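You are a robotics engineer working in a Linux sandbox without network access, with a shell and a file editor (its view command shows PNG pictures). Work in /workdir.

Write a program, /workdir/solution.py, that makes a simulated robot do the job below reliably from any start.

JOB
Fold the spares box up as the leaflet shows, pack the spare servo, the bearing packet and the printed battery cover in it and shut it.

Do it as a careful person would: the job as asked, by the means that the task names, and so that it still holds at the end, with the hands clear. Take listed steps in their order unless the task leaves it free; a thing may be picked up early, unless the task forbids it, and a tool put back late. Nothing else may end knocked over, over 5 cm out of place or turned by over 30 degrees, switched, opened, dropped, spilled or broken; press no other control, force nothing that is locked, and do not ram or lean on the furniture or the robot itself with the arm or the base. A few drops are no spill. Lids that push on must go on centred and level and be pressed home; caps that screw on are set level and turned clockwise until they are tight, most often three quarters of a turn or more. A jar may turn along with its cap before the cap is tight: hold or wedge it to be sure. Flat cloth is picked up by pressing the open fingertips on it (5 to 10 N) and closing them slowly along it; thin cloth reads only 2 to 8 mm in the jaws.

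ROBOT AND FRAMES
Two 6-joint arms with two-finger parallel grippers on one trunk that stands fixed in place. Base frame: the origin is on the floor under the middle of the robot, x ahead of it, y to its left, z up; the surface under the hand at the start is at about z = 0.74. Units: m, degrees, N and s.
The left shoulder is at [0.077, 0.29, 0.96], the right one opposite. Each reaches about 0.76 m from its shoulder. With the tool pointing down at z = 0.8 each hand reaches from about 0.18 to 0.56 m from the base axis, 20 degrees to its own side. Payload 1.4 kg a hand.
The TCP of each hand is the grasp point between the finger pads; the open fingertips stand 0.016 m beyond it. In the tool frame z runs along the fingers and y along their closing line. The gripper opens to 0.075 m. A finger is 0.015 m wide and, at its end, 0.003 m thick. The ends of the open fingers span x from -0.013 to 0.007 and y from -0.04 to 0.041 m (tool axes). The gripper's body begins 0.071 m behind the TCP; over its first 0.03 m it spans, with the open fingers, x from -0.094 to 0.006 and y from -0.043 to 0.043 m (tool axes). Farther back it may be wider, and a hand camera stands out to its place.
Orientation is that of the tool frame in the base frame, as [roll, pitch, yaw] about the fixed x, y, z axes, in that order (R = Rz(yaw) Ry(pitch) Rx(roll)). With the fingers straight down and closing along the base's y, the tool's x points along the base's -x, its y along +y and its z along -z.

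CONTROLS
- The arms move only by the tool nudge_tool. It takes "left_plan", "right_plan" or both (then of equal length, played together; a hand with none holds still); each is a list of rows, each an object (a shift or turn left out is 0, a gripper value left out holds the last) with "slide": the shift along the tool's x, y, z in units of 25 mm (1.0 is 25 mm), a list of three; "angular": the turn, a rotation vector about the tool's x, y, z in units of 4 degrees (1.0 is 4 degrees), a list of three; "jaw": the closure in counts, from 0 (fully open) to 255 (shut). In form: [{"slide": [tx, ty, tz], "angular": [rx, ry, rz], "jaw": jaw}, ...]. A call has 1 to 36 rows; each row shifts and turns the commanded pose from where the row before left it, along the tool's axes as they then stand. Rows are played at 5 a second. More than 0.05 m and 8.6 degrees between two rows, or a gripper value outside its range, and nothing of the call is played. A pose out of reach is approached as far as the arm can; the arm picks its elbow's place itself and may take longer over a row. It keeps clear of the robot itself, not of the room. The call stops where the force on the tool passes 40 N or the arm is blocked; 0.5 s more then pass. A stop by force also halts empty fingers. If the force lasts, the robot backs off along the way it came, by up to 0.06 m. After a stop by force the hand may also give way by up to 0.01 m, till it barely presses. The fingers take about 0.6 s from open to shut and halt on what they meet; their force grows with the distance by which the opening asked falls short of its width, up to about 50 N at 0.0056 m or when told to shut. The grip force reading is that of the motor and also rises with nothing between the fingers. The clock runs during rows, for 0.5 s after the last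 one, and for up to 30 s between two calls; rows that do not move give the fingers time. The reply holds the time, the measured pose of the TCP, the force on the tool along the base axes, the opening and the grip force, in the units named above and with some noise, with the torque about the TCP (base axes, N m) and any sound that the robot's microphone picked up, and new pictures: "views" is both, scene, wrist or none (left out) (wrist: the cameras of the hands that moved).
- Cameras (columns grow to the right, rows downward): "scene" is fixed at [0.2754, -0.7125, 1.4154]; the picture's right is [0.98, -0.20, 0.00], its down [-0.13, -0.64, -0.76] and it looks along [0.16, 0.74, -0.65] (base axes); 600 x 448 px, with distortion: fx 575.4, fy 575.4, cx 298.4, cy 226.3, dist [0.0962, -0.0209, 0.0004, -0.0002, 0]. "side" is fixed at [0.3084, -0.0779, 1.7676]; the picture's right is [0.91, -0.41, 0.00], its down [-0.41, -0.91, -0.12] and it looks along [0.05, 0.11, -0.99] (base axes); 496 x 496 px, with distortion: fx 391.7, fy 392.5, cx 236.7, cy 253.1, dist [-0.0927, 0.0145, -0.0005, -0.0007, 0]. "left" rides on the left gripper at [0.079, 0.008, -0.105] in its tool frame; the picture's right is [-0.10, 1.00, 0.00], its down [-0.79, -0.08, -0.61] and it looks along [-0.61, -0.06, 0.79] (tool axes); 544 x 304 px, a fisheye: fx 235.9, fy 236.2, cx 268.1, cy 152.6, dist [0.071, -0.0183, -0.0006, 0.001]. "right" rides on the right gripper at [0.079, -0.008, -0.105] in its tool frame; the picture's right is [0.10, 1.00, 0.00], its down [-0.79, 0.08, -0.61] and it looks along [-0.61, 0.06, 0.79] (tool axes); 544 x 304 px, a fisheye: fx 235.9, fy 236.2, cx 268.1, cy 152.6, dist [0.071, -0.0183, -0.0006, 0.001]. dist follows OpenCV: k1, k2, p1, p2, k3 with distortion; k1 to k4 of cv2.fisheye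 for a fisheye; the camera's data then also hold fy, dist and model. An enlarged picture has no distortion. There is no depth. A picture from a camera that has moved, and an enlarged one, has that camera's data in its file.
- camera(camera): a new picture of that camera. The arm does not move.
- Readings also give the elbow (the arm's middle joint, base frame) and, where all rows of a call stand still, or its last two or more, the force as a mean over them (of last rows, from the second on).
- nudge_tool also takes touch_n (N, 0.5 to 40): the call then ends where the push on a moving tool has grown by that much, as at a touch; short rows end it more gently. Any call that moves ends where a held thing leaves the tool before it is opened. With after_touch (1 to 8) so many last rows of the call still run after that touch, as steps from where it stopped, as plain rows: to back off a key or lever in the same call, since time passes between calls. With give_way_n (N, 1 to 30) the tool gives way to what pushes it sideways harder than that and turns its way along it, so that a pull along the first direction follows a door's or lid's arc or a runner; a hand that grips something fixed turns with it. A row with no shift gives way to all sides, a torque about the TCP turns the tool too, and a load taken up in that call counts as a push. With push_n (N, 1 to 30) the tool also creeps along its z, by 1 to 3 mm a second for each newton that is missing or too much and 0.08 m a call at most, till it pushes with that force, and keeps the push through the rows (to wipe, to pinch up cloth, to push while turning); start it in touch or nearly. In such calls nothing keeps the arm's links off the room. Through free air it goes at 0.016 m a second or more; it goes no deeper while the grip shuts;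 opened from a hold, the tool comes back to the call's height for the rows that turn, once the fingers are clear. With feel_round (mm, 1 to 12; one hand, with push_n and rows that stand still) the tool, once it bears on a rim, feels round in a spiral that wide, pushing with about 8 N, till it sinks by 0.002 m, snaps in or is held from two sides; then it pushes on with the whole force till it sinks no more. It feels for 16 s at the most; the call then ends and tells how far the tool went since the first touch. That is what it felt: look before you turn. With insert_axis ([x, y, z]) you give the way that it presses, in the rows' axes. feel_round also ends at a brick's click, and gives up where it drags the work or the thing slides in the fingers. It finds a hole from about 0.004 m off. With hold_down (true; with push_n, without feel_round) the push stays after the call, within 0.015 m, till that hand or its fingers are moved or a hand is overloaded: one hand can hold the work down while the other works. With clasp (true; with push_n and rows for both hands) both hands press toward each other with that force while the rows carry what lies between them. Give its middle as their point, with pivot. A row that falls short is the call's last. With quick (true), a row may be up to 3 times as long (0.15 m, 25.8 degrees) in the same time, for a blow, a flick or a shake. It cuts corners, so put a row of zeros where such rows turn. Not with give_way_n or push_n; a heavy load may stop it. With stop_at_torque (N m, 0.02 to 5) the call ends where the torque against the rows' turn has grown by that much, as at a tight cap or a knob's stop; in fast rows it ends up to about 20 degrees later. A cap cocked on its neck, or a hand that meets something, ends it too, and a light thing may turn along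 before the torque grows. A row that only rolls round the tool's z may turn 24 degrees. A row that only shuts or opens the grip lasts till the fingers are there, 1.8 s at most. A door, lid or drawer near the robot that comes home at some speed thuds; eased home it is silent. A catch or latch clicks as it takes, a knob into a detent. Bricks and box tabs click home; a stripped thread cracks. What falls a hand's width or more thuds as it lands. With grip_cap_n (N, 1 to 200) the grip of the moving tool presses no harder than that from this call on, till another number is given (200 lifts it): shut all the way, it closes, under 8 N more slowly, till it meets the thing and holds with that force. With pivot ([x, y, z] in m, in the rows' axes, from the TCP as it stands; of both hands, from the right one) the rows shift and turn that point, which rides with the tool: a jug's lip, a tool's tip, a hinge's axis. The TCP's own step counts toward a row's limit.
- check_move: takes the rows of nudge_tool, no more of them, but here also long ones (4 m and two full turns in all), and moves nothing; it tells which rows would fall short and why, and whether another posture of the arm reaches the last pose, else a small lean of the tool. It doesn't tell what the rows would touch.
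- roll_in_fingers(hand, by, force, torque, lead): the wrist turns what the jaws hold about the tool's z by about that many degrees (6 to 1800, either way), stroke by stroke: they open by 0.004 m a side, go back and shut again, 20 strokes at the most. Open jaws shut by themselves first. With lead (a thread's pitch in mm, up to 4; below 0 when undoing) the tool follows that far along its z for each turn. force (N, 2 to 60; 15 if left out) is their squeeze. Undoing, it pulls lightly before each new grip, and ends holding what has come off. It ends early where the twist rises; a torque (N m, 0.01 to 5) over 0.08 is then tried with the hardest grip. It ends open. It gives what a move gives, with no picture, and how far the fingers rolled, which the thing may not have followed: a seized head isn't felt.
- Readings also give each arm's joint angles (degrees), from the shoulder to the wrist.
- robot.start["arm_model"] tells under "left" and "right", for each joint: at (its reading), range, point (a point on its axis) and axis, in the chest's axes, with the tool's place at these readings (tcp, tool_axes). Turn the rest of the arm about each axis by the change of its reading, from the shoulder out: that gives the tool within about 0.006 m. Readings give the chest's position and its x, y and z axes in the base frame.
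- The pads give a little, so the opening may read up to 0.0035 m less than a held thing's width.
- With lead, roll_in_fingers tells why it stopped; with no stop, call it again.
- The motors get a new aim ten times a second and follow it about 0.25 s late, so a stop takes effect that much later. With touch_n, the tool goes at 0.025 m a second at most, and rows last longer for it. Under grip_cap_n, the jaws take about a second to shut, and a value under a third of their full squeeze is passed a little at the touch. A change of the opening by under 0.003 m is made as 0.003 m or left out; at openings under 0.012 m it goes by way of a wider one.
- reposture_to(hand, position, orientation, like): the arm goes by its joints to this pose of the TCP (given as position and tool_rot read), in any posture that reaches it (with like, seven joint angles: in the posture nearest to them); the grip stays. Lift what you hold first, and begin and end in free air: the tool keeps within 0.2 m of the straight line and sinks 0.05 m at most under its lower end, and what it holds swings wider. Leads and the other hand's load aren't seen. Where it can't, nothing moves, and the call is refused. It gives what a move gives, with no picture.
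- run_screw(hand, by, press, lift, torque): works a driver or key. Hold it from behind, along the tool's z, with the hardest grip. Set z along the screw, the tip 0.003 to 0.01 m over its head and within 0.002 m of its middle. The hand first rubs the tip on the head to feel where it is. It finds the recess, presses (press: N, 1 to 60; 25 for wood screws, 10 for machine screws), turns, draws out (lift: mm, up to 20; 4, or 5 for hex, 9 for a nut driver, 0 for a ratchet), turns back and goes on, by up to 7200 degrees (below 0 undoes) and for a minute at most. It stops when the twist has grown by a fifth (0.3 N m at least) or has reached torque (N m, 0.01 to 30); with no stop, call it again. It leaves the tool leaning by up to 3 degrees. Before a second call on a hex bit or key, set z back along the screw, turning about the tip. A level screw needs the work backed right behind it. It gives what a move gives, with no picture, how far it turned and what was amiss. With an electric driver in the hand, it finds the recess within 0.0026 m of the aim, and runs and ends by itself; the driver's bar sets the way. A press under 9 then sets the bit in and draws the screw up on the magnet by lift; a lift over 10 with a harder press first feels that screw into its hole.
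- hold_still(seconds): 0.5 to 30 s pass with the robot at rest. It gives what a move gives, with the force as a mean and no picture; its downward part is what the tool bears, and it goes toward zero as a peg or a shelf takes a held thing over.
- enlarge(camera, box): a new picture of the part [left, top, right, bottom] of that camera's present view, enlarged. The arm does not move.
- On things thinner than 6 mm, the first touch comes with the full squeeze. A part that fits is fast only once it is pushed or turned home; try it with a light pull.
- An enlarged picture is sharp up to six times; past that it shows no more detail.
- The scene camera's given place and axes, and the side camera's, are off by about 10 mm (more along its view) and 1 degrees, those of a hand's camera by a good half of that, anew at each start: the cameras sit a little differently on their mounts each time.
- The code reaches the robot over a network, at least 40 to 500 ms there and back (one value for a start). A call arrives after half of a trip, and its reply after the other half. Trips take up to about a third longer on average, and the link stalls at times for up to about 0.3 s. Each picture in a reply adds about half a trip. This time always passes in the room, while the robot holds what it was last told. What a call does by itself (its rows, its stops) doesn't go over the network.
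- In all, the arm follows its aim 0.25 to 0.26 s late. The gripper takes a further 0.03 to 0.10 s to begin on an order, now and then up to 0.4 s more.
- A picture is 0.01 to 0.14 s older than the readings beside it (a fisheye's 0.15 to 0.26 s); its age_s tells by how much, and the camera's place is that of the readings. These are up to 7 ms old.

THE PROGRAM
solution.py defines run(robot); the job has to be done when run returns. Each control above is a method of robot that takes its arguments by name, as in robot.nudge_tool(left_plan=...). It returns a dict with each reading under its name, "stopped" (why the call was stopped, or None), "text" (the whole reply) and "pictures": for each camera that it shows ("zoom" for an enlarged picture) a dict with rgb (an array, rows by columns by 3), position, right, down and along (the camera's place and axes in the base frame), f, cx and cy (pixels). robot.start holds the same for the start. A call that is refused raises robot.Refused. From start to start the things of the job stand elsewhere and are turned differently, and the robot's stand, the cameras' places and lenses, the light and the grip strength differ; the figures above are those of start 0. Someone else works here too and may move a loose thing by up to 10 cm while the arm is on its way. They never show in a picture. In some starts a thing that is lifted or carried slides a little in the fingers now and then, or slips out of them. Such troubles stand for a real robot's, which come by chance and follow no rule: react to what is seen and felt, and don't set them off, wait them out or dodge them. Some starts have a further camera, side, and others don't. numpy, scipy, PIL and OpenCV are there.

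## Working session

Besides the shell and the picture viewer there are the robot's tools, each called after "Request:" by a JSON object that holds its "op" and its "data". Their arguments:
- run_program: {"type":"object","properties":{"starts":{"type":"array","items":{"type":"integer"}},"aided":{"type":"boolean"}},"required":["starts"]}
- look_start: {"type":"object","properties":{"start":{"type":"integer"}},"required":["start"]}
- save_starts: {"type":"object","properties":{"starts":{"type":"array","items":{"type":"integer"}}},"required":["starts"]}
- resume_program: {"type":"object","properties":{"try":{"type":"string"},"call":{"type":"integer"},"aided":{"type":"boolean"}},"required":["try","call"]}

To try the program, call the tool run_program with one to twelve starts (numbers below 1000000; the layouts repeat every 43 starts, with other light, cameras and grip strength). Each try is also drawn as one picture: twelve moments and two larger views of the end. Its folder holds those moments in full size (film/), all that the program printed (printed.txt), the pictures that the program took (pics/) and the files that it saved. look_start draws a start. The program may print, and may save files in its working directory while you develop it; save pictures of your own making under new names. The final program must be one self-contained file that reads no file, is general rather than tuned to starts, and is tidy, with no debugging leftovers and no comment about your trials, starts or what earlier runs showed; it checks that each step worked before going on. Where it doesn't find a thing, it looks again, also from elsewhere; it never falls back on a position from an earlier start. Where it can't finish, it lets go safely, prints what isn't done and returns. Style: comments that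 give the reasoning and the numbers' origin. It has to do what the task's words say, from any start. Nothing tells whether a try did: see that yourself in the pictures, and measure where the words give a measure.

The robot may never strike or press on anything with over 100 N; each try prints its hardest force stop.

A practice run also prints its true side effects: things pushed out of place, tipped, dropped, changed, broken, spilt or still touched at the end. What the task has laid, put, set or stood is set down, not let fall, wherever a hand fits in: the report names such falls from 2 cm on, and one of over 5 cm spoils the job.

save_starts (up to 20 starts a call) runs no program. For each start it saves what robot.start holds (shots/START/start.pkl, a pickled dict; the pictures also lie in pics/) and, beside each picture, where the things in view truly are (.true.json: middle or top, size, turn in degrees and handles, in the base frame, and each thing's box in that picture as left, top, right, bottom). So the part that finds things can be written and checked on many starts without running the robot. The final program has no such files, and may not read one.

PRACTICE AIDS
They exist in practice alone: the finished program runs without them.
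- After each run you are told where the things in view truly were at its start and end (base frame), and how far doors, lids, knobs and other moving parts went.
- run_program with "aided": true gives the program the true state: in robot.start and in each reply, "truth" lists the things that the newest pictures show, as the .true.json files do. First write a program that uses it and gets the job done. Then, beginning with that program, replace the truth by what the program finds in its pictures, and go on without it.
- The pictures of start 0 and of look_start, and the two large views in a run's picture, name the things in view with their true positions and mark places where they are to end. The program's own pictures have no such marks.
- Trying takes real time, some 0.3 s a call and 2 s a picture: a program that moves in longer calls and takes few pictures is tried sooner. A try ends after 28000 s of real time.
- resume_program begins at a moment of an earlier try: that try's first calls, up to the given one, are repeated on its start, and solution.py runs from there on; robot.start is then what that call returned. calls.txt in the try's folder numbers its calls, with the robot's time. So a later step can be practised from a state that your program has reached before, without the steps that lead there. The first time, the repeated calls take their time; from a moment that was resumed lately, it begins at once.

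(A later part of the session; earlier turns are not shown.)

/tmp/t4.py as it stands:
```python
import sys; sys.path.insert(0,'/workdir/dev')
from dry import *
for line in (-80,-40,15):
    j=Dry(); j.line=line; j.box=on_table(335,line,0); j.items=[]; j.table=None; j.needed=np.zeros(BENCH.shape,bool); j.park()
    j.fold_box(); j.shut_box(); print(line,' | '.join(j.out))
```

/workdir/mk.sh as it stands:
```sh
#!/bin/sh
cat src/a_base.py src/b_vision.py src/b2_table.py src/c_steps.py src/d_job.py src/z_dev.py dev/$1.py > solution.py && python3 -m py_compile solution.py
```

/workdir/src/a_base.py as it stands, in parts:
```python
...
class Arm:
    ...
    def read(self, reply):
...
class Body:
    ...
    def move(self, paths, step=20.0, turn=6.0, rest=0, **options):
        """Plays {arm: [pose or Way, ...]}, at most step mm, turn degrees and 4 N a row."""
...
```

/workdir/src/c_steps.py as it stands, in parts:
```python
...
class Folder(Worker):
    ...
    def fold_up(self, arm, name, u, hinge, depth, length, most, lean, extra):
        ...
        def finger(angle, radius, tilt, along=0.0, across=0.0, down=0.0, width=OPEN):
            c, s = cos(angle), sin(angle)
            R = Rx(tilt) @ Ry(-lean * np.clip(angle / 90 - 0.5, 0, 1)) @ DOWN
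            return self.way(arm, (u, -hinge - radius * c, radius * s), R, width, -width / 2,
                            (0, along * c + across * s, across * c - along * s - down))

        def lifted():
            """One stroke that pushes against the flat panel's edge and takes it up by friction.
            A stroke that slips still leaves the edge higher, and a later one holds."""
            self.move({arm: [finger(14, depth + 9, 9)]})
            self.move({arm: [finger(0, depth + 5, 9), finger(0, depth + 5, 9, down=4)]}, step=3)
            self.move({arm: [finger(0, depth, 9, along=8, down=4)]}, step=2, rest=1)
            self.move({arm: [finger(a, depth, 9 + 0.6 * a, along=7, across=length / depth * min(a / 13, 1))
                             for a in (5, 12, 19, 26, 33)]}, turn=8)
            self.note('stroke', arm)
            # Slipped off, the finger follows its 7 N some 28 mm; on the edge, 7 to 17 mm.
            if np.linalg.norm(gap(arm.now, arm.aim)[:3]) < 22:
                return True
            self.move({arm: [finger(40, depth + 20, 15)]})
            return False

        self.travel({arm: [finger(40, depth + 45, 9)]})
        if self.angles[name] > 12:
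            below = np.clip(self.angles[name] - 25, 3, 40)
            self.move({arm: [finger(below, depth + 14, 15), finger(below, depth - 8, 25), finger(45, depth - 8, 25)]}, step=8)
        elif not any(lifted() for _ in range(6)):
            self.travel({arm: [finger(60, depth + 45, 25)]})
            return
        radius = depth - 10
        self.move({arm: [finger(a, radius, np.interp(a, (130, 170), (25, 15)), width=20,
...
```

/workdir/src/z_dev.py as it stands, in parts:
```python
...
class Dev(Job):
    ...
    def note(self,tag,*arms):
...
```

Request:
{"op": "resume_program", "data": {"try": "069_start9", "call": 65, "aided": true}}

```text
start 9: the program ran to its end; ended at 346 s after 133 calls; force stops 0; side effects: spares box is still touched; picture: runs/071_start9/film.png
truly, at the start (base frame, m): spares box middle [0.466, 0.041, 0.741], turned -115.0 degrees; spare servo middle [0.406, 0.229, 0.751], turned -3.0 degrees; spares box inside top [0.467, 0.041, 0.742], turned -115.0 degrees; bearing packet middle [0.695, 0.123, 0.749], turned -173.0 degrees; printed battery cover middle [0.487, -0.18, 0.749], turned 62.0 degrees; spares box right front ear middle [0.338, -0.023, 0.741], turned to -0.0 degrees (shut 90.0, open 0.0); spares box right side middle [0.418, -0.061, 0.741], turned to -0.0 degrees (shut 90.0, open 0.0); spares box left front ear middle [0.433, 0.181, 0.741], turned to -0.0 degrees (shut 90.0, open 0.0); spares box inner wall middle [0.332, 0.104, 0.741], turned to -0.0 degrees (shut 90.0, open 0.0); spares box front wall middle [0.385, 0.079, 0.741], turned to -0.0 degrees (shut 90.0, open 0.0); spares box wall top middle [0.359, 0.091, 0.741], turned to -0.0 degrees (shut 90.0, open 0.0); spares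 box right back ear middle [0.499, -0.098, 0.741], turned to 0.0 degrees (shut 90.0, open 0.0); orange plug middle [0.395, -0.262, 0.746], turned -90.0 degrees; spares box left side middle [0.514, 0.144, 0.741], turned to -0.0 degrees (shut 90.0, open 0.0); spares box back wall middle [0.547, 0.004, 0.741], turned to -0.0 degrees (shut 90.0, open 0.0); red plug middle [0.485, -0.262, 0.746], turned -90.0 degrees
truly, at the end (base frame, m): spares box middle [0.328, 0.008, 0.741], turned -92.0 degrees; spare servo middle [0.406, 0.239, 0.75], turned -3.0 degrees; spares box inside top [0.329, 0.008, 0.742], turned -92.0 degrees; bearing packet middle [0.695, 0.123, 0.749], turned -173.0 degrees; printed battery cover middle [0.447, -0.185, 0.749], turned 178.0 degrees; spares box right side middle [0.323, -0.105, 0.741], turned to 0.2 degrees (shut 90.0, open 0.0); spares box left side middle [0.333, 0.121, 0.741], turned to 0.3 degrees (shut 90.0, open 0.0); spares box right front ear middle [0.234, -0.1, 0.741], turned to 0.1 degrees (shut 90.0, open 0.0); spares box back wall middle [0.417, 0.005, 0.741], turned to 0.1 degrees (shut 90.0, open 0.0); spares box right back ear middle [0.412, -0.108, 0.741], turned to 0.1 degrees (shut 90.0, open 0.0); spares box left back ear middle [0.421, 0.117, 0.741], turned to 0.2 degrees (shut 90.0, open 0.0); spares box front wall middle [0.239, 0.012, 0.741], turned to -0.1 degrees (shut 90.0, open 0.0); spares box left front ear middle [0.244, 0.125, 0.741], turned to 0.1 degrees (shut 90.0, open 0.0); spares box wall top middle [0.21, 0.013, 0.741], turned to 0.0 degrees (shut 90.0, open 0.0); spares box inner wall middle [0.181, 0.015, 0.741], turned to 0.0 degrees (shut 90.0, open 0.0); spares box lid middle [0.503, 0.001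, 0.741], turned to -0.1 degrees (shut 90.0, open 0.0)
truly, parts that move: spares box right front ear turns from 90 (shut) to 0 (open) degrees: -0 at the start, -0 to 0.1 on the way, 0.1 at the end; spares box right side turns from 90 (shut) to 0 (open) degrees: -0 at the start, -0 to 8.4 on the way, 0.2 at the end; spares box left front ear turns from 90 (shut) to 0 (open) degrees: -0 at the start, -0 to 0.1 on the way, 0.1 at the end; spares box inner wall turns from 90 (shut) to 0 (open) degrees: -0 at the start, -0 to -0 on the way, 0 at the end; spares box front wall turns from 90 (shut) to 0 (open) degrees: -0 at the start, -0.1 to -0 on the way, -0.1 at the end; spares box wall top turns from 90 (shut) to 0 (open) degrees: -0 at the start, -0 to -0 on the way, 0 at the end; spares box right back ear turns from 90 (shut) to 0 (open) degrees: 0 at the start, 0 to 0.2 on the way, 0.1 at the end; spares box left side turns from 90 (shut) to 0 (open) degrees: -0 at the start, -0 to 0.3 on the way, 0.3 at the end
```

```bash
cd /workdir; ./lg
```

```text
# runs/071_start9
69 resumed
72 hold |L[ 3 44 -2] lag[ 6 -5 2] w56 F[-3 3 27]
9 8 4 0.7 0.8/-0.0 2.5/0.7 5.4/-0.1 7.3/0.1 7.3/0.1 7.4/0.1 rest 0.1
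9 4 4 0.7 1.9/-0.0 1.3/4.0 SLIP rest 1.3
9 12 4 2.4 3.4/-1.0 4.5/-0.9 8.4/-1.0 rest 0.0
9 8 12 1.7 1.8/-0.1 2.6/0.3 3.8/0.1 6.3/0.1 6.4/0.0 6.6/0.0 6.8/-0.1 rest 0.4
3 8 4 0.4 0.5/-0.9 2.8/-0.6 4.9/-0.8 8.0/-0.9 rest 0.0
3 4 4 0.3 2.1/-0.7 3.2/-0.6 4.7/-0.4 6.8/-0.6 6.8/-0.5 6.9/-0.6 7.0/-0.5 rest 0.3
3 12 4 0.3 0.8/-0.5 2.5/-0.4 4.7/-0.6 6.4/-0.6 6.5/-0.6 6.6/-0.7 6.7/-0.7 rest 0.0
3 8 12 0.1 0.9/-0.4 2.3/-0.5 5.0/-0.5 6.9/-0.5 7.0/-0.5 7.1/-0.6 7.1/-0.5 rest 0.0
3 4 12 0.1 1.8/-0.7 2.9/-0.5 5.4/-0.6 8.4/-0.6 rest 0.1
3 2.5 8 0.4 1.9/-0.1 1.3/2.4 1.3/6.1 SLIP rest 1.3
14 8 4 1.3 1.6/-0.5 3.4/-0.9 6.3/-0.6 6.4/-0.6 6.5/-0.6 6.6/-0.7 6.7/-0.7 rest 0.0
9 8 4 0.0 0.5/-0.2 1.7/0.3 4.0/-0.0 6.5/0.4 6.6/0.2 6.6/0.3 6.7/0.3 rest 0.2
real 235
```

```bash
cd /workdir
python3 - <<'E'
s=open('src/c_steps.py').read()
old=s[s.index('            """One stroke that pushes against'):s.index("            self.note('stroke', arm)")]
s=s.replace(old,'''            """One stroke that pushes against the flat panel's edge and takes it up by friction.
            The flatter the finger stands on the table, the more of the 1.6 mm edge it gets."""
            self.move({arm: [finger(14, depth + 10, 3)]})
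            self.move({arm: [finger(0, depth + 7, 3), finger(0, depth + 7, 3, down=6)]}, step=3)
            self.move({arm: [finger(0, depth, 3, along=11, down=6), finger(0, depth, 3, along=11)]}, step=2)
            self.move({arm: [finger(a, depth, np.interp(a, (12, 33), (3, 26)), along=np.interp(a, (16, 33), (11, 7)),
                                    across=length / depth * min(a / 18, 1))
                             for a in (2, 4, 6, 8, 10, 12, 14, 17, 21, 26, 33)]}, turn=8)
''')
s=s.replace("finger(40, depth + 45, 9)","finger(40, depth + 45, 3)")
open('src/c_steps.py','w').write(s)
E
python3 /tmp/t4.py; ./mk.sh x17
```

```text
-80 [sides] | [ears] | [tipped] | [front] | [flap] | stroke:l miss15 el4 lim2 | most:l miss116 el4 lim2 | folded:l miss27 el4 lim2 | [wings] | tipped:r miss0 el61 lim3 | view:r miss0 el61 lim3 | [open] | [shut]
-40 [sides] | [ears] | [tipped] | [front] | [flap] | stroke:l miss0 el42 lim18 | [wings] | tipped:r miss3 el56 lim2 | view:r miss3 el56 lim2 | [open] | [shut]
15 [sides] | [ears] | [tipped] | [front] | [flap] | [wings] | tipped:r miss3 el56 lim2 | view:r miss3 el56 lim2 | [open] | [shut]
```

Request:
{"op": "run_program", "data": {"starts": [9,5,2,4,6,11,13,19], "aided": true}}

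```text
start 9: the program ran to its end; ended at 1215 s after 517 calls; force stops 1, the hardest at 40 N; side effects: none; picture: runs/072_start9/film.png
truly, at the start (base frame, m): spares box middle [0.466, 0.041, 0.741], turned -115.0 degrees; spare servo middle [0.406, 0.229, 0.751], turned -3.0 degrees; spares box inside top [0.467, 0.041, 0.742], turned -115.0 degrees; bearing packet middle [0.695, 0.123, 0.749], turned -173.0 degrees; printed battery cover middle [0.487, -0.18, 0.749], turned 62.0 degrees; spares box right front ear middle [0.338, -0.023, 0.741], turned to -0.0 degrees (shut 90.0, open 0.0); spares box right side middle [0.418, -0.061, 0.741], turned to -0.0 degrees (shut 90.0, open 0.0); spares box left front ear middle [0.433, 0.181, 0.741], turned to -0.0 degrees (shut 90.0, open 0.0); spares box inner wall middle [0.332, 0.104, 0.741], turned to -0.0 degrees (shut 90.0, open 0.0); spares box front wall middle [0.385, 0.079, 0.741], turned to -0.0 degrees (shut 90.0, open 0.0); spares box wall top middle [0.359, 0.091, 0.741], turned to -0.0 degrees (shut 90.0, open 0.0); spares box right back ear middle [0.499, -0.098, 0.741], turned to 0.0 degrees (shut 90.0, open 0.0); orange plug middle [0.395, -0.262, 0.746], turned -90.0 degrees; spares box left side middle [0.514, 0.144, 0.741], turned to -0.0 degrees (shut 90.0, open 0.0); spares box back wall middle [0.547, 0.004, 0.741], turned to -0.0 degrees (shut 90.0, open 0.0); red plug middle [0.485, -0.262, 0.746], turned -90.0 degrees
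truly, at the end (base frame, m): spares box middle [0.375, 0.011, 0.741], turned -90.0 degrees; spare servo middle [0.377, 0.057, 0.752], turned -2.0 degrees; spares box inside top [0.377, 0.011, 0.742], turned -90.0 degrees; bearing packet middle [0.695, 0.122, 0.749], turned -173.0 degrees; printed battery cover middle [0.38, -0.032, 0.751], turned 90.0 degrees; orange plug middle [0.395, -0.262, 0.746], turned -90.0 degrees; yellow plug middle [0.35, -0.382, 0.746], turned -90.0 degrees; spares box left side middle [0.375, 0.097, 0.768], turned to 91.4 degrees (shut 90.0, open 0.0); blue plug middle [0.44, -0.382, 0.746], turned -90.0 degrees; spares box left front ear middle [0.315, 0.067, 0.767], turned to 89.6 degrees (shut 90.0, open 0.0); spares box right side middle [0.376, -0.075, 0.768], turned to 89.2 degrees (shut 90.0, open 0.0); red plug middle [0.485, -0.262, 0.746], turned -90.0 degrees; spares box right front ear middle [0.316, -0.046, 0.768], turned to 89.6 degrees (shut 90.0, open 0.0); spares box wall top middle [0.315, 0.011, 0.795], turned to 86.9 degrees (shut 90.0, open 0.0); spares box left back ear middle [0.435, 0.068, 0.767], turned to 89.6 degrees (shut 90.0, open 0.0); spares box front wall middle [0.313, 0.011, 0.768], turned to 89.5 degrees (shut 90.0, open 0.0)
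truly, parts that move: spares box right front ear turns from 90 (shut) to 0 (open) degrees: -0 at the start, -72.4 to 163.4 on the way, 89.6 at the end; spares box right side turns from 90 (shut) to 0 (open) degrees: -0 at the start, -0 to 163.1 on the way, 89.2 at the end; spares box left front ear turns from 90 (shut) to 0 (open) degrees: -0 at the start, -72.4 to 162.7 on the way, 89.6 at the end; spares box inner wall turns from 90 (shut) to 0 (open) degrees: -0 at the start, -0 to 107.9 on the way, 92.3 at the end; spares box front wall turns from 90 (shut) to 0 (open) degrees: -0 at the start, -0.5 to 90.5 on the way, 89.5 at the end; spares box wall top turns from 90 (shut) to 0 (open) degrees: -0 at the start, -0 to 100.2 on the way, 86.9 at the end; spares box right back ear turns from 90 (shut) to 0 (open) degrees: 0 at the start, -75.8 to 172.1 on the way, 88.7 at the end; spares box left side turns from 90 (shut) to 0 (open) degrees: -0 at the start, -0 to 163.1 on the way, 91.4 at the end

start 5: the program ran to its end; ended at 965 s after 345 calls; force stops 2, the hardest at 40 N; side effects: none; picture: runs/072_start5/film.png
truly, at the start (base frame, m): spares box middle [0.477, -0.084, 0.741], turned -96.0 degrees; spare servo middle [0.356, 0.074, 0.75], turned -107.0 degrees; spares box inside top [0.478, -0.085, 0.742], turned -96.0 degrees; bearing packet middle [0.542, 0.099, 0.749], turned -104.0 degrees; printed battery cover middle [0.466, -0.293, 0.749], turned -123.0 degrees; spares box left front ear middle [0.401, 0.037, 0.741], turned to -0.0 degrees (shut 90.0, open 0.0); spares box inner wall middle [0.33, -0.068, 0.741], turned to -0.0 degrees (shut 90.0, open 0.0); spares box wall top middle [0.359, -0.071, 0.741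], turned to -0.0 degrees (shut 90.0, open 0.0); spares box left side middle [0.49, 0.028, 0.741], turned to -0.0 degrees (shut 90.0, open 0.0); spares box right front ear middle [0.376, -0.187, 0.741], turned to -0.0 degrees (shut 90.0, open 0.0); spares box front wall middle [0.388, -0.075, 0.741], turned to -0.0 degrees (shut 90.0, open 0.0); spares box right side middle [0.465, -0.197, 0.741], turned to -0.0 degrees (shut 90.0, open 0.0); white tray middle [0.515, 0.255, 0.758], turned -90.0 degrees; spares box left back ear middle [0.577, 0.018, 0.741], turned to 0.0 degrees (shut 90.0, open 0.0); spares box right back ear middle [0.553, -0.206, 0.741], turned to 0.0 degrees (shut 90.0, open 0.0); spares box back wall middle [0.566, -0.094, 0.741], turned to -0.0 degrees (shut 90.0, open 0.0)
truly, at the end (base frame, m): spares box middle [0.304, -0.086, 0.741], turned -94.0 degrees; spare servo middle [0.353, 0.11, 0.75], turned -95.0 degrees; spares box inside top [0.305, -0.086, 0.742], turned -94.0 degrees; bearing packet middle [0.542, 0.099, 0.749], turned -104.0 degrees; printed battery cover middle [0.444, -0.288, 0.749], turned -2.0 degrees; spares box right side middle [0.299, -0.173, 0.768], turned to 89.1 degrees (shut 90.0, open 0.0); spares box right front ear middle [0.241, -0.139, 0.768], turned to 89.6 degrees (shut 90.0, open 0.0); spares box right back ear middle [0.359, -0.148, 0.768], turned to 92.6 degrees (shut 90.0, open 0.0); spares box wall top middle [0.244, -0.082, 0.795], turned to 86.7 degrees (shut 90.0, open 0.0); orange plug middle [0.395, -0.412, 0.746], turned -90.0 degrees; spares box inner wall middle [0.247, -0.083, 0.769], turned to 92.6 degrees (shut 90.0, open 0.0); spares box front wall middle [0.242, -0.082, 0.768], turned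 to 89.5 degrees (shut 90.0, open 0.0); spares box right lid wing middle [0.476, -0.179, 0.761], turned to 92.4 degrees (shut 90.0, open 0.0); white tray middle [0.515, 0.255, 0.758], turned -90.0 degrees; spares box back wall middle [0.393, -0.092, 0.741], turned to -0.3 degrees (shut 90.0, open 0.0); black strap reel middle [0.45, 0.45, 0.755], turned -90.0 degrees
truly, parts that move: spares box left front ear turns from 90 (shut) to 0 (open) degrees: -0 at the start, -67.6 to 162.6 on the way, 89.6 at the end; spares box inner wall turns from 90 (shut) to 0 (open) degrees: -0 at the start, -0.3 to 107.9 on the way, 92.6 at the end; spares box wall top turns from 90 (shut) to 0 (open) degrees: -0 at the start, -0.4 to 92.6 on the way, 86.7 at the end; spares box left side turns from 90 (shut) to 0 (open) degrees: -0 at the start, -0 to 161.8 on the way, 91.2 at the end; spares box right front ear turns from 90 (shut) to 0 (open) degrees: -0 at the start, -71.6 to 162.5 on the way, 89.6 at the end; spares box front wall turns from 90 (shut) to 0 (open) degrees: -0 at the start, -0.6 to 90.5 on the way, 89.5 at the end; spares box right side turns from 90 (shut) to 0 (open) degrees: -0 at the start, -0 to 162.6 on the way, 89.1 at the end; spares box left back ear turns from 90 (shut) to 0 (open) degrees: 0 at the start, -67.5 to 172.1 on the way, 90.7 at the end

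start 2: the program ran to its end; ended at 1173 s after 494 calls; force stops 0; side effects: none; picture: runs/072_start2/film.png
truly, at the start (base frame, m): spares box middle [0.308, 0.034, 0.741], turned -97.0 degrees; spare servo middle [0.231, 0.191, 0.752], turned -51.0 degrees; spares box inside top [0.309, 0.034, 0.742], turned -97.0 degrees; bearing packet middle [0.33, 0.208, 0.749], turned -26.0 degrees; printed battery cover middle [0.316, -0.186, 0.749], turned -123.0 degrees; spares box right side middle [0.295, -0.078, 0.741], turned to 0.0 degrees (shut 90.0, open 0.0); spares box left side middle [0.321, 0.147, 0.741], turned to -0.0 degrees (shut 90.0, open 0.0); spares box right back ear middle [0.383, -0.088, 0.741], turned to -0.0 degrees (shut 90.0, open 0.0); spares box left back ear middle [0.409, 0.136, 0.741], turned to 0.0 degrees (shut 90.0, open 0.0); spares box right front ear middle [0.206, -0.067, 0.741], turned to 0.0 degrees (shut 90.0, open 0.0); spares box left front ear middle [0.233, 0.157, 0.741], turned to -0.0 degrees (shut 90.0, open 0.0); spares box back wall middle [0.397, 0.024, 0.741], turned to -0.0 degrees (shut 90.0, open 0.0); spares box right lid wing middle [0.473, -0.088, 0.741], turned to 0.0 degrees (shut 90.0, open 0.0); white tray middle [0.365, 0.355, 0.758], turned -90.0 degrees; spares box front wall middle [0.219, 0.045, 0.741], turned to -0.0 degrees (shut 90.0, open 0.0); spares box left lid wing middle [0.497, 0.116, 0.741], turned to -0.0 degrees (shut 90.0, open 0.0)
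truly, at the end (base frame, m): spares box middle [0.352, 0.047, 0.741], turned -100.0 degrees; spare servo middle [0.348, 0.106, 0.752], turned -8.0 degrees; spares box inside top [0.353, 0.047, 0.742], turned -100.0 degrees; bearing packet middle [0.358, 0.058, 0.751], turned 178.0 degrees; printed battery cover middle [0.368, 0.013, 0.751], turned -92.0 degrees; orange plug middle [0.245, -0.312, 0.746], turned -90.0 degrees; red plug middle [0.335, -0.312, 0.746], turned -90.0 degrees; white tray middle [0.365, 0.355, 0.758], turned -90.0 degrees; spares box left side middle [0.367, 0.132, 0.768], turned to 90.0 degrees (shut 90.0, open 0.0); spares box left front ear middle [0.303, 0.113, 0.768], turned to 89.6 degrees (shut 90.0, open 0.0); blue plug middle [0.29, -0.432, 0.746], turned -90.0 degrees; spares box wall top middle [0.293, 0.057, 0.795], turned to 87.0 degrees (shut 90.0, open 0.0); yellow plug middle [0.2, -0.432, 0.746], turned -90.0 degrees; spares box front wall middle [0.291, 0.058, 0.768], turned to 89.5 degrees (shut 90.0, open 0.0); spares box inner wall middle [0.296, 0.057, 0.769], turned to 92.2 degrees (shut 90.0, open 0.0); spares box left back ear middle [0.422, 0.093, 0.768], turned to 87.9 degrees (shut 90.0, open 0.0)
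truly, parts that move: spares box right side turns from 90 (shut) to 0 (open) degrees: 0 at the start, 0 to 163 on the way, 90.3 at the end; spares box left side turns from 90 (shut) to 0 (open) degrees: -0 at the start, -0.1 to 163 on the way, 90 at the end; spares box right back ear turns from 90 (shut) to 0 (open) degrees: -0 at the start, -74.2 to 172.1 on the way, 87.8 at the end; spares box left back ear turns from 90 (shut) to 0 (open) degrees: 0 at the start, -75.2 to 172 on the way, 87.9 at the end; spares box right front ear turns from 90 (shut) to 0 (open) degrees: 0 at the start, -71.8 to 163.5 on the way, 89.6 at the end; spares box left front ear turns from 90 (shut) to 0 (open) degrees: -0 at the start, -72.1 to 163.5 on the way, 89.6 at the end; spares box back wall turns from 90 (shut) to 0 (open) degrees: -0 at the start, -1.8 to 90.5 on the way, 2.5 at the end; spares box right lid wing turns from 90 (shut) to 0 (open) degrees: 0 at the start, 0 to 172 on the way, 75.5 at the end

start 4: the program ran to its end; ended at 938 s after 392 calls; force stops 0; side effects: none; picture: runs/072_start4/film.png
truly, at the start (base frame, m): spares box middle [0.331, -0.039, 0.741], turned -102.0 degrees; spare servo middle [0.287, 0.201, 0.75], turned -77.0 degrees; spares box inside top [0.332, -0.039, 0.742], turned -102.0 degrees; bearing packet middle [0.386, 0.155, 0.749], turned -130.0 degrees; printed battery cover middle [0.284, -0.198, 0.75], turned -170.0 degrees; spares box left front ear middle [0.267, 0.09, 0.741], turned to -0.0 degrees (shut 90.0, open 0.0); spares box left side middle [0.354, 0.072, 0.741], turned to -0.0 degrees (shut 90.0, open 0.0); spares box right side middle [0.307, -0.15, 0.741], turned to -0.0 degrees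 (shut 90.0, open 0.0); spares box right front ear middle [0.22, -0.131, 0.741], turned to 0.0 degrees (shut 90.0, open 0.0); spares box right back ear middle [0.394, -0.167, 0.741], turned to 0.0 degrees (shut 90.0, open 0.0); spares box left back ear middle [0.44, 0.053, 0.741], turned to 0.0 degrees (shut 90.0, open 0.0); spares box front wall middle [0.243, -0.021, 0.741], turned to -0.0 degrees (shut 90.0, open 0.0); spares box wall top middle [0.215, -0.014, 0.741], turned to 0.0 degrees (shut 90.0, open 0.0); spares box back wall middle [0.418, -0.057, 0.741], turned to 0.0 degrees (shut 90.0, open 0.0); spares box inner wall middle [0.186, -0.008, 0.741], turned to 0.0 degrees (shut 90.0, open 0.0); red plug middle [0.335, -0.312, 0.746], turned -90.0 degrees
truly, at the end (base frame, m): spares box middle [0.384, 0.01, 0.741], turned -89.0 degrees; spare servo middle [0.385, 0.058, 0.752], turned -4.0 degrees; spares box inside top [0.385, 0.01, 0.742], turned -89.0 degrees; bearing packet middle [0.384, 0.012, 0.751], turned -178.0 degrees; printed battery cover middle [0.39, -0.037, 0.751], turned 89.0 degrees; red plug middle [0.335, -0.312, 0.746], turned -90.0 degrees; orange plug middle [0.245, -0.312, 0.746], turned -90.0 degrees; white tray middle [0.365, 0.355, 0.758], turned -90.0 degrees; blue plug middle [0.29, -0.432, 0.746], turned -90.0 degrees; spares box left side middle [0.382, 0.096, 0.768], turned to 91.2 degrees (shut 90.0, open 0.0); spares box left lid wing middle [0.384, 0.091, 0.775], turned to 94.5 degrees (shut 90.0, open 0.0); yellow plug middle [0.2, -0.432, 0.746], turned -90.0 degrees; spares box right side middle [0.386, -0.075, 0.768], turned to 90.4 degrees (shut 90.0, open 0.0); spares box right lid wing middle [0.388, -0.071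, 0.775], turned to 94.1 degrees (shut 90.0, open 0.0); spares box left front ear middle [0.322, 0.065, 0.767], turned to 89.6 degrees (shut 90.0, open 0.0); spares box right front ear middle [0.325, -0.048, 0.768], turned to 89.6 degrees (shut 90.0, open 0.0)
truly, parts that move: spares box left front ear turns from 90 (shut) to 0 (open) degrees: -0 at the start, -72.3 to 163.3 on the way, 89.6 at the end; spares box left side turns from 90 (shut) to 0 (open) degrees: -0 at the start, -0 to 163 on the way, 91.2 at the end; spares box right side turns from 90 (shut) to 0 (open) degrees: -0 at the start, -0 to 162.9 on the way, 90.4 at the end; spares box right front ear turns from 90 (shut) to 0 (open) degrees: 0 at the start, -72 to 162.2 on the way, 89.6 at the end; spares box right back ear turns from 90 (shut) to 0 (open) degrees: 0 at the start, -74.7 to 172.1 on the way, 89.5 at the end; spares box left back ear turns from 90 (shut) to 0 (open) degrees: 0 at the start, -75.8 to 172.1 on the way, 89.6 at the end; spares box front wall turns from 90 (shut) to 0 (open) degrees: -0 at the start, -0.1 to 90.5 on the way, 89.5 at the end; spares box wall top turns from 90 (shut) to 0 (open) degrees: 0 at the start, 0 to 101.7 on the way, 88.8 at the end

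start 6: the program ran to its end; ended at 951 s after 375 calls; force stops 0; side effects: none; picture: runs/072_start6/film.png
truly, at the start (base frame, m): spares box middle [0.373, 0.037, 0.741], turned -91.0 degrees; spare servo middle [0.334, 0.242, 0.75], turned -49.0 degrees; spares box inside top [0.374, 0.037, 0.742], turned -91.0 degrees; bearing packet middle [0.511, 0.222, 0.749], turned 95.0 degrees; printed battery cover middle [0.392, -0.167, 0.749], turned 151.0 degrees; spares box right front ear middle [0.281, -0.074, 0.741], turned to -0.0 degrees (shut 90.0, open 0.0); spares box left side middle [0.375, 0.15, 0.741], turned to -0.0 degrees (shut 90.0, open 0.0); spares box left front ear middle [0.286, 0.152, 0.741], turned to -0.0 degrees (shut 90.0, open 0.0); spares box right side middle [0.37, -0.076, 0.741], turned to -0.0 degrees (shut 90.0, open 0.0); spares box front wall middle [0.284, 0.039, 0.741], turned to -0.0 degrees (shut 90.0, open 0.0); spares box wall top middle [0.254, 0.04, 0.741], turned to -0.0 degrees (shut 90.0, open 0.0); spares box inner wall middle [0.225, 0.04, 0.741], turned to -0.0 degrees (shut 90.0, open 0.0); spares box left back ear middle [0.464, 0.148, 0.741], turned to 0.0 degrees (shut 90.0, open 0.0); white tray middle [0.465, 0.405, 0.758], turned -90.0 degrees; spares box right back ear middle [0.459, -0.077, 0.741], turned to 0.0 degrees (shut 90.0, open 0.0); orange plug middle [0.345, -0.262, 0.746], turned -90.0 degrees
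truly, at the end (base frame, m): spares box middle [0.398, 0.013, 0.741], turned -92.0 degrees; spare servo middle [0.402, 0.059, 0.752], turned -4.0 degrees; bearing packet middle [0.397, 0.012, 0.751], turned -3.0 degrees; printed battery cover middle [0.395, -0.034, 0.751], turned 85.0 degrees; orange plug middle [0.345, -0.262, 0.746], turned -90.0 degrees; yellow plug middle [0.3, -0.382, 0.746], turned -90.0 degrees; red plug middle [0.435, -0.262, 0.746], turned -90.0 degrees; blue plug middle [0.39, -0.382, 0.746], turned -90.0 degrees; spares box left side middle [0.402, 0.098, 0.768], turned to 91.3 degrees (shut 90.0, open 0.0); spares box left lid wing middle [0.404, 0.093, 0.773], turned to 94.4 degrees (shut 90.0, open 0.0); spares box left front ear middle [0.341, 0.071, 0.767], turned to 89.6 degrees (shut 90.0, open 0.0); spares box right side middle [0.394, -0.073, 0.768], turned to 89.7 degrees (shut 90.0, open 0.0); spares box right lid wing middle [0.397, -0.069, 0.773], turned to 92.4 degrees (shut 90.0, open 0.0); white tray middle [0.465, 0.405, 0.758], turned -90.0 degrees; spares box wall top middle [0.338, 0.015, 0.795], turned to 87.3 degrees (shut 90.0, open 0.0); spares box left back ear middle [0.46, 0.067, 0.767], turned to 89.6 degrees (shut 90.0, open 0.0)
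truly, parts that move: spares box right front ear turns from 90 (shut) to 0 (open) degrees: -0 at the start, -70 to 165 on the way, 89.6 at the end; spares box left side turns from 90 (shut) to 0 (open) degrees: -0 at the start, -0 to 162.9 on the way, 91.3 at the end; spares box left front ear turns from 90 (shut) to 0 (open) degrees: -0 at the start, -72.2 to 162.3 on the way, 89.6 at the end; spares box right side turns from 90 (shut) to 0 (open) degrees: -0 at the start, -0 to 162.3 on the way, 89.7 at the end; spares box front wall turns from 90 (shut) to 0 (open) degrees: -0 at the start, -0.1 to 90.4 on the way, 89.5 at the end; spares box wall top turns from 90 (shut) to 0 (open) degrees: -0 at the start, -0 to 100.2 on the way, 87.3 at the end; spares box inner wall turns from 90 (shut) to 0 (open) degrees: -0 at the start, -0 to 106.5 on the way, 92 at the end; spares box left back ear turns from 90 (shut) to 0 (open) degrees: 0 at the start, -75.2 to 172.1 on the way, 89.6 at the end

start 11: the program ran to its end; ended at 315 s after 141 calls; force stops 0; side effects: none; picture: runs/072_start11/film.png
truly, at the start (base frame, m): spares box middle [0.369, 0.061, 0.741], turned -61.0 degrees; spare servo middle [0.316, 0.241, 0.75], turned -44.0 degrees; spares box inside top [0.37, 0.061, 0.742], turned -61.0 degrees; bearing packet middle [0.58, 0.241, 0.751], turned 49.0 degrees; printed battery cover middle [0.475, -0.143, 0.749], turned -144.0 degrees; spares box inner wall middle [0.24, -0.01, 0.741], turned to -0.0 degrees (shut 90.0, open 0.0); spares box wall top middle [0.265, 0.004, 0.741], turned to -0.0 degrees (shut 90.0, open 0.0); spares box right front ear middle [0.345, -0.081, 0.741], turned to -0.0 degrees (shut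 90.0, open 0.0); spares box front wall middle [0.291, 0.018, 0.741], turned to -0.0 degrees (shut 90.0, open 0.0); spares box right side middle [0.423, -0.038, 0.741], turned to -0.0 degrees (shut 90.0, open 0.0); spares box left side middle [0.315, 0.16, 0.741], turned to 0.0 degrees (shut 90.0, open 0.0); spares box left back ear middle [0.393, 0.202, 0.741], turned to 0.0 degrees (shut 90.0, open 0.0); orange plug middle [0.345, -0.262, 0.746], turned -90.0 degrees; spares box left front ear middle [0.237, 0.117, 0.741], turned to -0.0 degrees (shut 90.0, open 0.0); spares box left lid wing middle [0.476, 0.236, 0.741], turned to 0.0 degrees (shut 90.0, open 0.0); red plug middle [0.435, -0.262, 0.746], turned -90.0 degrees
truly, at the end (base frame, m): spares box middle [0.288, 0.025, 0.741], turned -61.0 degrees; spare servo middle [0.316, 0.241, 0.75], turned -44.0 degrees; spares box inside top [0.289, 0.025, 0.742], turned -61.0 degrees; bearing packet middle [0.447, 0.263, 0.749], turned 0.0 degrees; printed battery cover middle [0.452, -0.188, 0.749], turned -3.0 degrees; orange plug middle [0.345, -0.262, 0.746], turned -90.0 degrees; yellow plug middle [0.3, -0.382, 0.746], turned -90.0 degrees; spares box left back ear middle [0.312, 0.166, 0.741], turned to -0.0 degrees (shut 90.0, open 0.0); spares box left lid wing middle [0.395, 0.2, 0.741], turned to 0.0 degrees (shut 90.0, open 0.0); red plug middle [0.435, -0.262, 0.746], turned -90.0 degrees; blue plug middle [0.39, -0.382, 0.746], turned -90.0 degrees; spares box left side middle [0.234, 0.124, 0.741], turned to 0.1 degrees (shut 90.0, open 0.0); spares box right front ear middle [0.264, -0.117, 0.741], turned to 0.2 degrees (shut 90.0, open 0.0); spares box right side middle [0.342, -0.075, 0.741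], turned to 0.0 degrees (shut 90.0, open 0.0); white tray middle [0.465, 0.405, 0.758], turned -90.0 degrees; spares box back wall middle [0.367, 0.067, 0.741], turned to -0.0 degrees (shut 90.0, open 0.0)
truly, parts that move: spares box inner wall turns from 90 (shut) to 0 (open) degrees: -0 at the start, -0 to -0 on the way, -0 at the end; spares box wall top turns from 90 (shut) to 0 (open) degrees: -0 at the start, -0 to -0 on the way, -0 at the end; spares box right front ear turns from 90 (shut) to 0 (open) degrees: -0 at the start, -0 to 0.2 on the way, 0.2 at the end; spares box front wall turns from 90 (shut) to 0 (open) degrees: -0 at the start, -0.1 to 0.1 on the way, 0 at the end; spares box right side turns from 90 (shut) to 0 (open) degrees: -0 at the start, -0 to -0 on the way, 0 at the end; spares box left side turns from 90 (shut) to 0 (open) degrees: 0 at the start, 0 to 0.1 on the way, 0.1 at the end; spares box left back ear turns from 90 (shut) to 0 (open) degrees: 0 at the start, 0 to 0 on the way, -0 at the end; spares box left front ear turns from 90 (shut) to 0 (open) degrees: -0 at the start, -0 to -0 on the way, -0 at the end

start 13: the program ran to its end; ended at 1227 s after 457 calls; force stops 0; side effects: none; picture: runs/072_start13/film.png
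truly, at the start (base frame, m): spares box middle [0.373, -0.063, 0.741], turned -122.0 degrees; spare servo middle [0.27, 0.148, 0.75], turned 41.0 degrees; spares box inside top [0.374, -0.063, 0.742], turned -122.0 degrees; bearing packet middle [0.512, 0.093, 0.749], turned -178.0 degrees; printed battery cover middle [0.311, -0.278, 0.749], turned 148.0 degrees; spares box left front ear middle [0.357, 0.08, 0.741], turned to -0.0 degrees (shut 90.0, open 0.0); spares box right back ear middle [0.388, -0.205, 0.741], turned to 0.0 degrees (shut 90.0, open 0.0); spares box right side middle [0.313, -0.159, 0.741], turned to -0.0 degrees (shut 90.0, open 0.0); spares box wall top middle [0.272, 0.0, 0.741], turned to -0.0 degrees (shut 90.0, open 0.0); spares box front wall middle [0.297, -0.015, 0.741], turned to -0.0 degrees (shut 90.0, open 0.0); spares box inner wall middle [0.247, 0.015, 0.741], turned to -0.0 degrees (shut 90.0, open 0.0); spares box left side middle [0.432, 0.034, 0.741], turned to -0.0 degrees (shut 90.0, open 0.0); spares box right lid wing middle [0.47, -0.244, 0.741], turned to 0.0 degrees (shut 90.0, open 0.0); spares box back wall middle [0.448, -0.11, 0.741], turned to -0.0 degrees (shut 90.0, open 0.0); red plug middle [0.385, -0.362, 0.746], turned -90.0 degrees; orange plug middle [0.295, -0.362, 0.746], turned -90.0 degrees
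truly, at the end (base frame, m): spares box middle [0.381, 0.007, 0.741], turned -83.0 degrees; spare servo middle [0.371, 0.063, 0.752], turned 6.0 degrees; spares box inside top [0.383, 0.007, 0.742], turned -83.0 degrees; bearing packet middle [0.383, 0.013, 0.751], turned -173.0 degrees; printed battery cover middle [0.367, -0.035, 0.751], turned 99.0 degrees; orange plug middle [0.295, -0.362, 0.746], turned -90.0 degrees; white tray middle [0.415, 0.305, 0.758], turned -90.0 degrees; red plug middle [0.385, -0.362, 0.746], turned -90.0 degrees; spares box left side middle [0.371, 0.092, 0.768], turned to 90.5 degrees (shut 90.0, open 0.0); spares box right side middle [0.391, -0.079, 0.768], turned to 89.5 degrees (shut 90.0, open 0.0); spares box right front ear middle [0.329, -0.057, 0.768], turned to 89.6 degrees (shut 90.0, open 0.0); spares box left front ear middle [0.315, 0.056, 0.768], turned to 89.6 degrees (shut 90.0, open 0.0); blue plug middle [0.34, -0.482, 0.746], turned -90.0 degrees; yellow plug middle [0.25, -0.482, 0.746], turned -90.0 degrees; black strap reel middle [0.35, 0.5, 0.755], turned -90.0 degrees; spares box left back ear middle [0.435, 0.071, 0.767], turned to 88.9 degrees (shut 90.0, open 0.0)
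truly, parts that move: spares box left front ear turns from 90 (shut) to 0 (open) degrees: -0 at the start, -68.3 to 164.4 on the way, 89.6 at the end; spares box right back ear turns from 90 (shut) to 0 (open) degrees: 0 at the start, -75.1 to 172.1 on the way, 92.4 at the end; spares box right side turns from 90 (shut) to 0 (open) degrees: -0 at the start, -0 to 162.9 on the way, 89.5 at the end; spares box wall top turns from 90 (shut) to 0 (open) degrees: -0 at the start, -0 to 94.5 on the way, 86.4 at the end; spares box front wall turns from 90 (shut) to 0 (open) degrees: -0 at the start, -0 to 90.5 on the way, 89.5 at the end; spares box inner wall turns from 90 (shut) to 0 (open) degrees: -0 at the start, -0 to 108.5 on the way, 92.8 at the end; spares box left side turns from 90 (shut) to 0 (open) degrees: -0 at the start, -0 to 161.9 on the way, 90.5 at the end; spares box right lid wing turns from 90 (shut) to 0 (open) degrees: 0 at the start, 0 to 172 on the way, 95.8 at the end

start 19: the program ran to its end; ended at 1105 s after 456 calls; force stops 0; side effects: none; picture: runs/072_start19/film.png
truly, at the start (base frame, m): spares box middle [0.408, -0.087, 0.741], turned -66.0 degrees; spare servo middle [0.241, 0.122, 0.75], turned 26.0 degrees; spares box inside top [0.409, -0.086, 0.742], turned -66.0 degrees; bearing packet middle [0.507, 0.135, 0.749], turned 111.0 degrees; printed battery cover middle [0.393, -0.267, 0.75], turned 41.0 degrees; spares box front wall middle [0.327, -0.124, 0.741], turned to -0.0 degrees (shut 90.0, open 0.0); spares box wall top middle [0.3, -0.136, 0.741], turned to 0.0 degrees (shut 90.0, open 0.0); spares box right front ear middle [0.374, -0.226, 0.741], turned to -0.0 degrees (shut 90.0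, open 0.0); spares box inner wall middle [0.274, -0.148, 0.741], turned to 0.0 degrees (shut 90.0, open 0.0); spares box right side middle [0.455, -0.19, 0.741], turned to -0.0 degrees (shut 90.0, open 0.0); spares box left front ear middle [0.281, -0.021, 0.741], turned to -0.0 degrees (shut 90.0, open 0.0); spares box left side middle [0.362, 0.016, 0.741], turned to -0.0 degrees (shut 90.0, open 0.0); spares box back wall middle [0.49, -0.05, 0.741], turned to -0.0 degrees (shut 90.0, open 0.0); spares box right back ear middle [0.536, -0.153, 0.741], turned to 0.0 degrees (shut 90.0, open 0.0); red plug middle [0.385, -0.362, 0.746], turned -90.0 degrees; spares box left back ear middle [0.442, 0.053, 0.741], turned to 0.0 degrees (shut 90.0, open 0.0)
truly, at the end (base frame, m): spares box middle [0.386, 0.003, 0.741], turned -89.0 degrees; spare servo middle [0.388, 0.051, 0.752], turned 0.0 degrees; spares box inside top [0.388, 0.003, 0.742], turned -89.0 degrees; bearing packet middle [0.389, 0.006, 0.751], turned -179.0 degrees; printed battery cover middle [0.395, -0.043, 0.751], turned 90.0 degrees; orange plug middle [0.295, -0.362, 0.746], turned -90.0 degrees; white tray middle [0.415, 0.305, 0.758], turned -90.0 degrees; red plug middle [0.385, -0.362, 0.746], turned -90.0 degrees; spares box left side middle [0.385, 0.089, 0.768], turned to 90.2 degrees (shut 90.0, open 0.0); spares box left lid wing middle [0.388, 0.084, 0.774], turned to 94.6 degrees (shut 90.0, open 0.0); spares box right side middle [0.388, -0.083, 0.768], turned to 89.4 degrees (shut 90.0, open 0.0); spares box left front ear middle [0.326, 0.059, 0.768], turned to 89.6 degrees (shut 90.0, open 0.0); spares box right lid wing middle [0.39, -0.078, 0.774], turned to 94.5 degrees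 (shut 90.0, open 0.0); yellow plug middle [0.25, -0.482, 0.746], turned -90.0 degrees; blue plug middle [0.34, -0.482, 0.746], turned -90.0 degrees; black strap reel middle [0.35, 0.5, 0.755], turned -90.0 degrees
truly, parts that move: spares box front wall turns from 90 (shut) to 0 (open) degrees: -0 at the start, -0 to 90.4 on the way, 89.5 at the end; spares box wall top turns from 90 (shut) to 0 (open) degrees: 0 at the start, 0 to 95.6 on the way, 87.2 at the end; spares box right front ear turns from 90 (shut) to 0 (open) degrees: -0 at the start, -72.6 to 163.1 on the way, 89.6 at the end; spares box inner wall turns from 90 (shut) to 0 (open) degrees: 0 at the start, 0 to 106.7 on the way, 92 at the end; spares box right side turns from 90 (shut) to 0 (open) degrees: -0 at the start, -0 to 163 on the way, 89.4 at the end; spares box left front ear turns from 90 (shut) to 0 (open) degrees: -0 at the start, -72.1 to 162.7 on the way, 89.6 at the end; spares box left side turns from 90 (shut) to 0 (open) degrees: -0 at the start, -0 to 163 on the way, 90.2 at the end; spares box back wall turns from 90 (shut) to 0 (open) degrees: -0 at the start, -1.8 to 90.5 on the way, 87.8 at the end
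```

```bash
cd /workdir; ./lp 1 072 12
```

```text
# runs/072_start11 0 strokes, 6 looks, cal:20 
70 LOOK db[-79 -31 0]
 NOTE 72 left hand out of reach, : row 2 (row 2: the arm would meet the robot's body; short by 0.003 m and 0.0 degrees)
 BACK OFF ['both', 'move'] out of reach
102 LOOK
 NOTE 104 left hand out of reach, : row 2 (row 2: the arm would meet the robot's body; short by 0.003 m and 0.0 degrees)
 BACK OFF ['both', 'move'] out of reach
115 LOOK
 NOTE 117 left hand out of reach, : row 2 (row 2: the arm would meet the robot's body; short by 0.003 m and 0.0 degrees)
 BACK OFF ['both', 'move'] out of reach
128 LOOK
 NOTE 130 left hand out of reach, : row 4 (row 4: the arm would meet the robot's body; short by 0.003 m and 0.0 degrees)
 BACK OFF ['both', 'move'] out of reach
# runs/072_start13 6 strokes, 26 looks, cal:20 placed:46 sides:86 ears:180 tipped:189 front:213 flap:244 wings:274 open:291 packed:344 
200 roll 150 fr89 in51 top94 db[1 2 0] |R[-50 -46 26] w28 F[0 0 3]
 NOTE 201 stopped in row 3 (right hand): the held thing left the tool; the commanded pose is now the 
205 light bk-1 db[3 3 0] |R[-61 -47 19] w6 F[1 -1 11]
 NOTE 207 heard: click, click
457 LOOK db[4 6 6]
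FAILED the back and lid did not stay folded
real 1843
# runs/072_start19 10 strokes, 21 looks, cal:20 placed:79 sides:151 ears:237 tipped:246 front:269 flap:300 wings:330 open:347 packed:426 shut:453 
261 light bk-1 db[2 1 1] |R[-61 -43 22] w6 F[0 0 4]
 NOTE 263 heard: click, click
411 grip bk15 db[6 -12 -1] |L[47 77 50] lag[17 -15 -45] w0 F[-2 4 20]
 BACK OFF ['<lambda>', 'pack'] the grip has missed
456 LOOK
DONE
real 1733
# runs/072_start2 6 strokes, 27 looks, cal:20 placed:81 sides:121 ears:215 tipped:224 front:248 flap:279 wings:309 open:326 packed:381 
27 shift servo [229.2 190.6] -> [404 198]
 NOTE 28 stopped in row 3 (left hand): the held thing left the tool; the commanded pose is now the 
 BACK OFF ['bring', 'move'] stopped in row 3 (left hand): 
235 roll 150 in62 Rfe91 top93 |R[-54 -47 21] w28 F[0 -1 3]
 NOTE 236 stopped in row 3 (right hand): the held thing left the tool; the commanded pose is now the 
240 light db[2 1 0] |R[-61 -48 19] w6 F[1 2 8]
 NOTE 242 heard: click, click
494 LOOK db[-24 53 -8]
FAILED the back and lid did not stay folded
real 1879
# runs/072_start4 6 strokes, 21 looks, cal:20 placed:62 sides:102 ears:196 tipped:205 front:232 flap:263 wings:293 open:310 packed:362 shut:389 
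228 LOOK
 NOTE 230 heard: click, click
392 LOOK
DONE
real 1490
# runs/072_start5 12 strokes, 18 looks, cal:20 placed:64 sides:104 ears:190 tipped:199 front:222 flap:253 
216 seated in93 top87 db[0 3 0] |L[-58 54 53] w0 F[-1 -1 22]
 NOTE 217 heard: click, click
 REACH 274 left miss 2 elbow 14 q[32 81 23 71 88 30]
 REACH 275 left miss 5 elbow 14 q[34 83 18 72 86 31]
 REACH 276 left miss 16 elbow 5 q[26 82 23 68 61 24]
276 stroke Lw2 |L[184 80 27] lag[-3 9 15] w75 F[-1 7 13]
 REACH 277 left miss 28 elbow 5 q[26 82 24 69 62 24]
 NOTE 277 stopped in row 2 (left hand): the force on the tool passed its limit at 40 N (the readings 
 BACK OFF ['fold_up', 'move'] stopped in row 2 (left hand): 
 REACH 279 left miss 1 elbow 14 q[24 80 27 73 62 22]
 REACH 280 left miss 19 elbow 5 q[24 70 25 75 62 23]
291 hold |R[160 -44 0] lag[10 4 0] w55 F[2 0 26]
# runs/072_start6 6 strokes, 21 looks, cal:20 placed:45 sides:85 ears:179 tipped:188 front:211 flap:242 wings:272 open:289 packed:345 shut:372 
203 light db[1 2 0] |R[-60 -50 23] w6 F[0 1 3]
 NOTE 205 heard: click, click
375 LOOK
DONE
real 1504
# runs/072_start9 6 strokes, 19 looks, cal:20 placed:84 sides:124 ears:218 tipped:227 front:250 flap:281 wings:311 open:328 
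53 shift battery cover [487.8 -183.7] -> [452 -192]
 NOTE 54 stopped in row 3 (right hand): the held thing left the tool; the commanded pose is now the 
 BACK OFF ['bring', 'move'] stopped in row 3 (right hand):
242 light |R[-61 -47 21] w6 F[-1 -1 6]
 NOTE 244 heard: click, click
403 draw bearing packet [699.5 114 ] -> [488 162]
 NOTE 410 stopped in row 6 (left hand): the arm was blocked (hand on something outside); the command 
 BACK OFF ['both', 'move'] stopped in row 6 (left hand): 
422 draw bearing packet [700.1 113.8] -> [488 162]
 NOTE 429 stopped in row 6 (left hand): the arm was blocked (hand on something outside); the command 
 BACK OFF ['both', 'move'] stopped in row 6 (left hand): 
481 draw bearing packet [699.5 114.2] -> [488 162]
```

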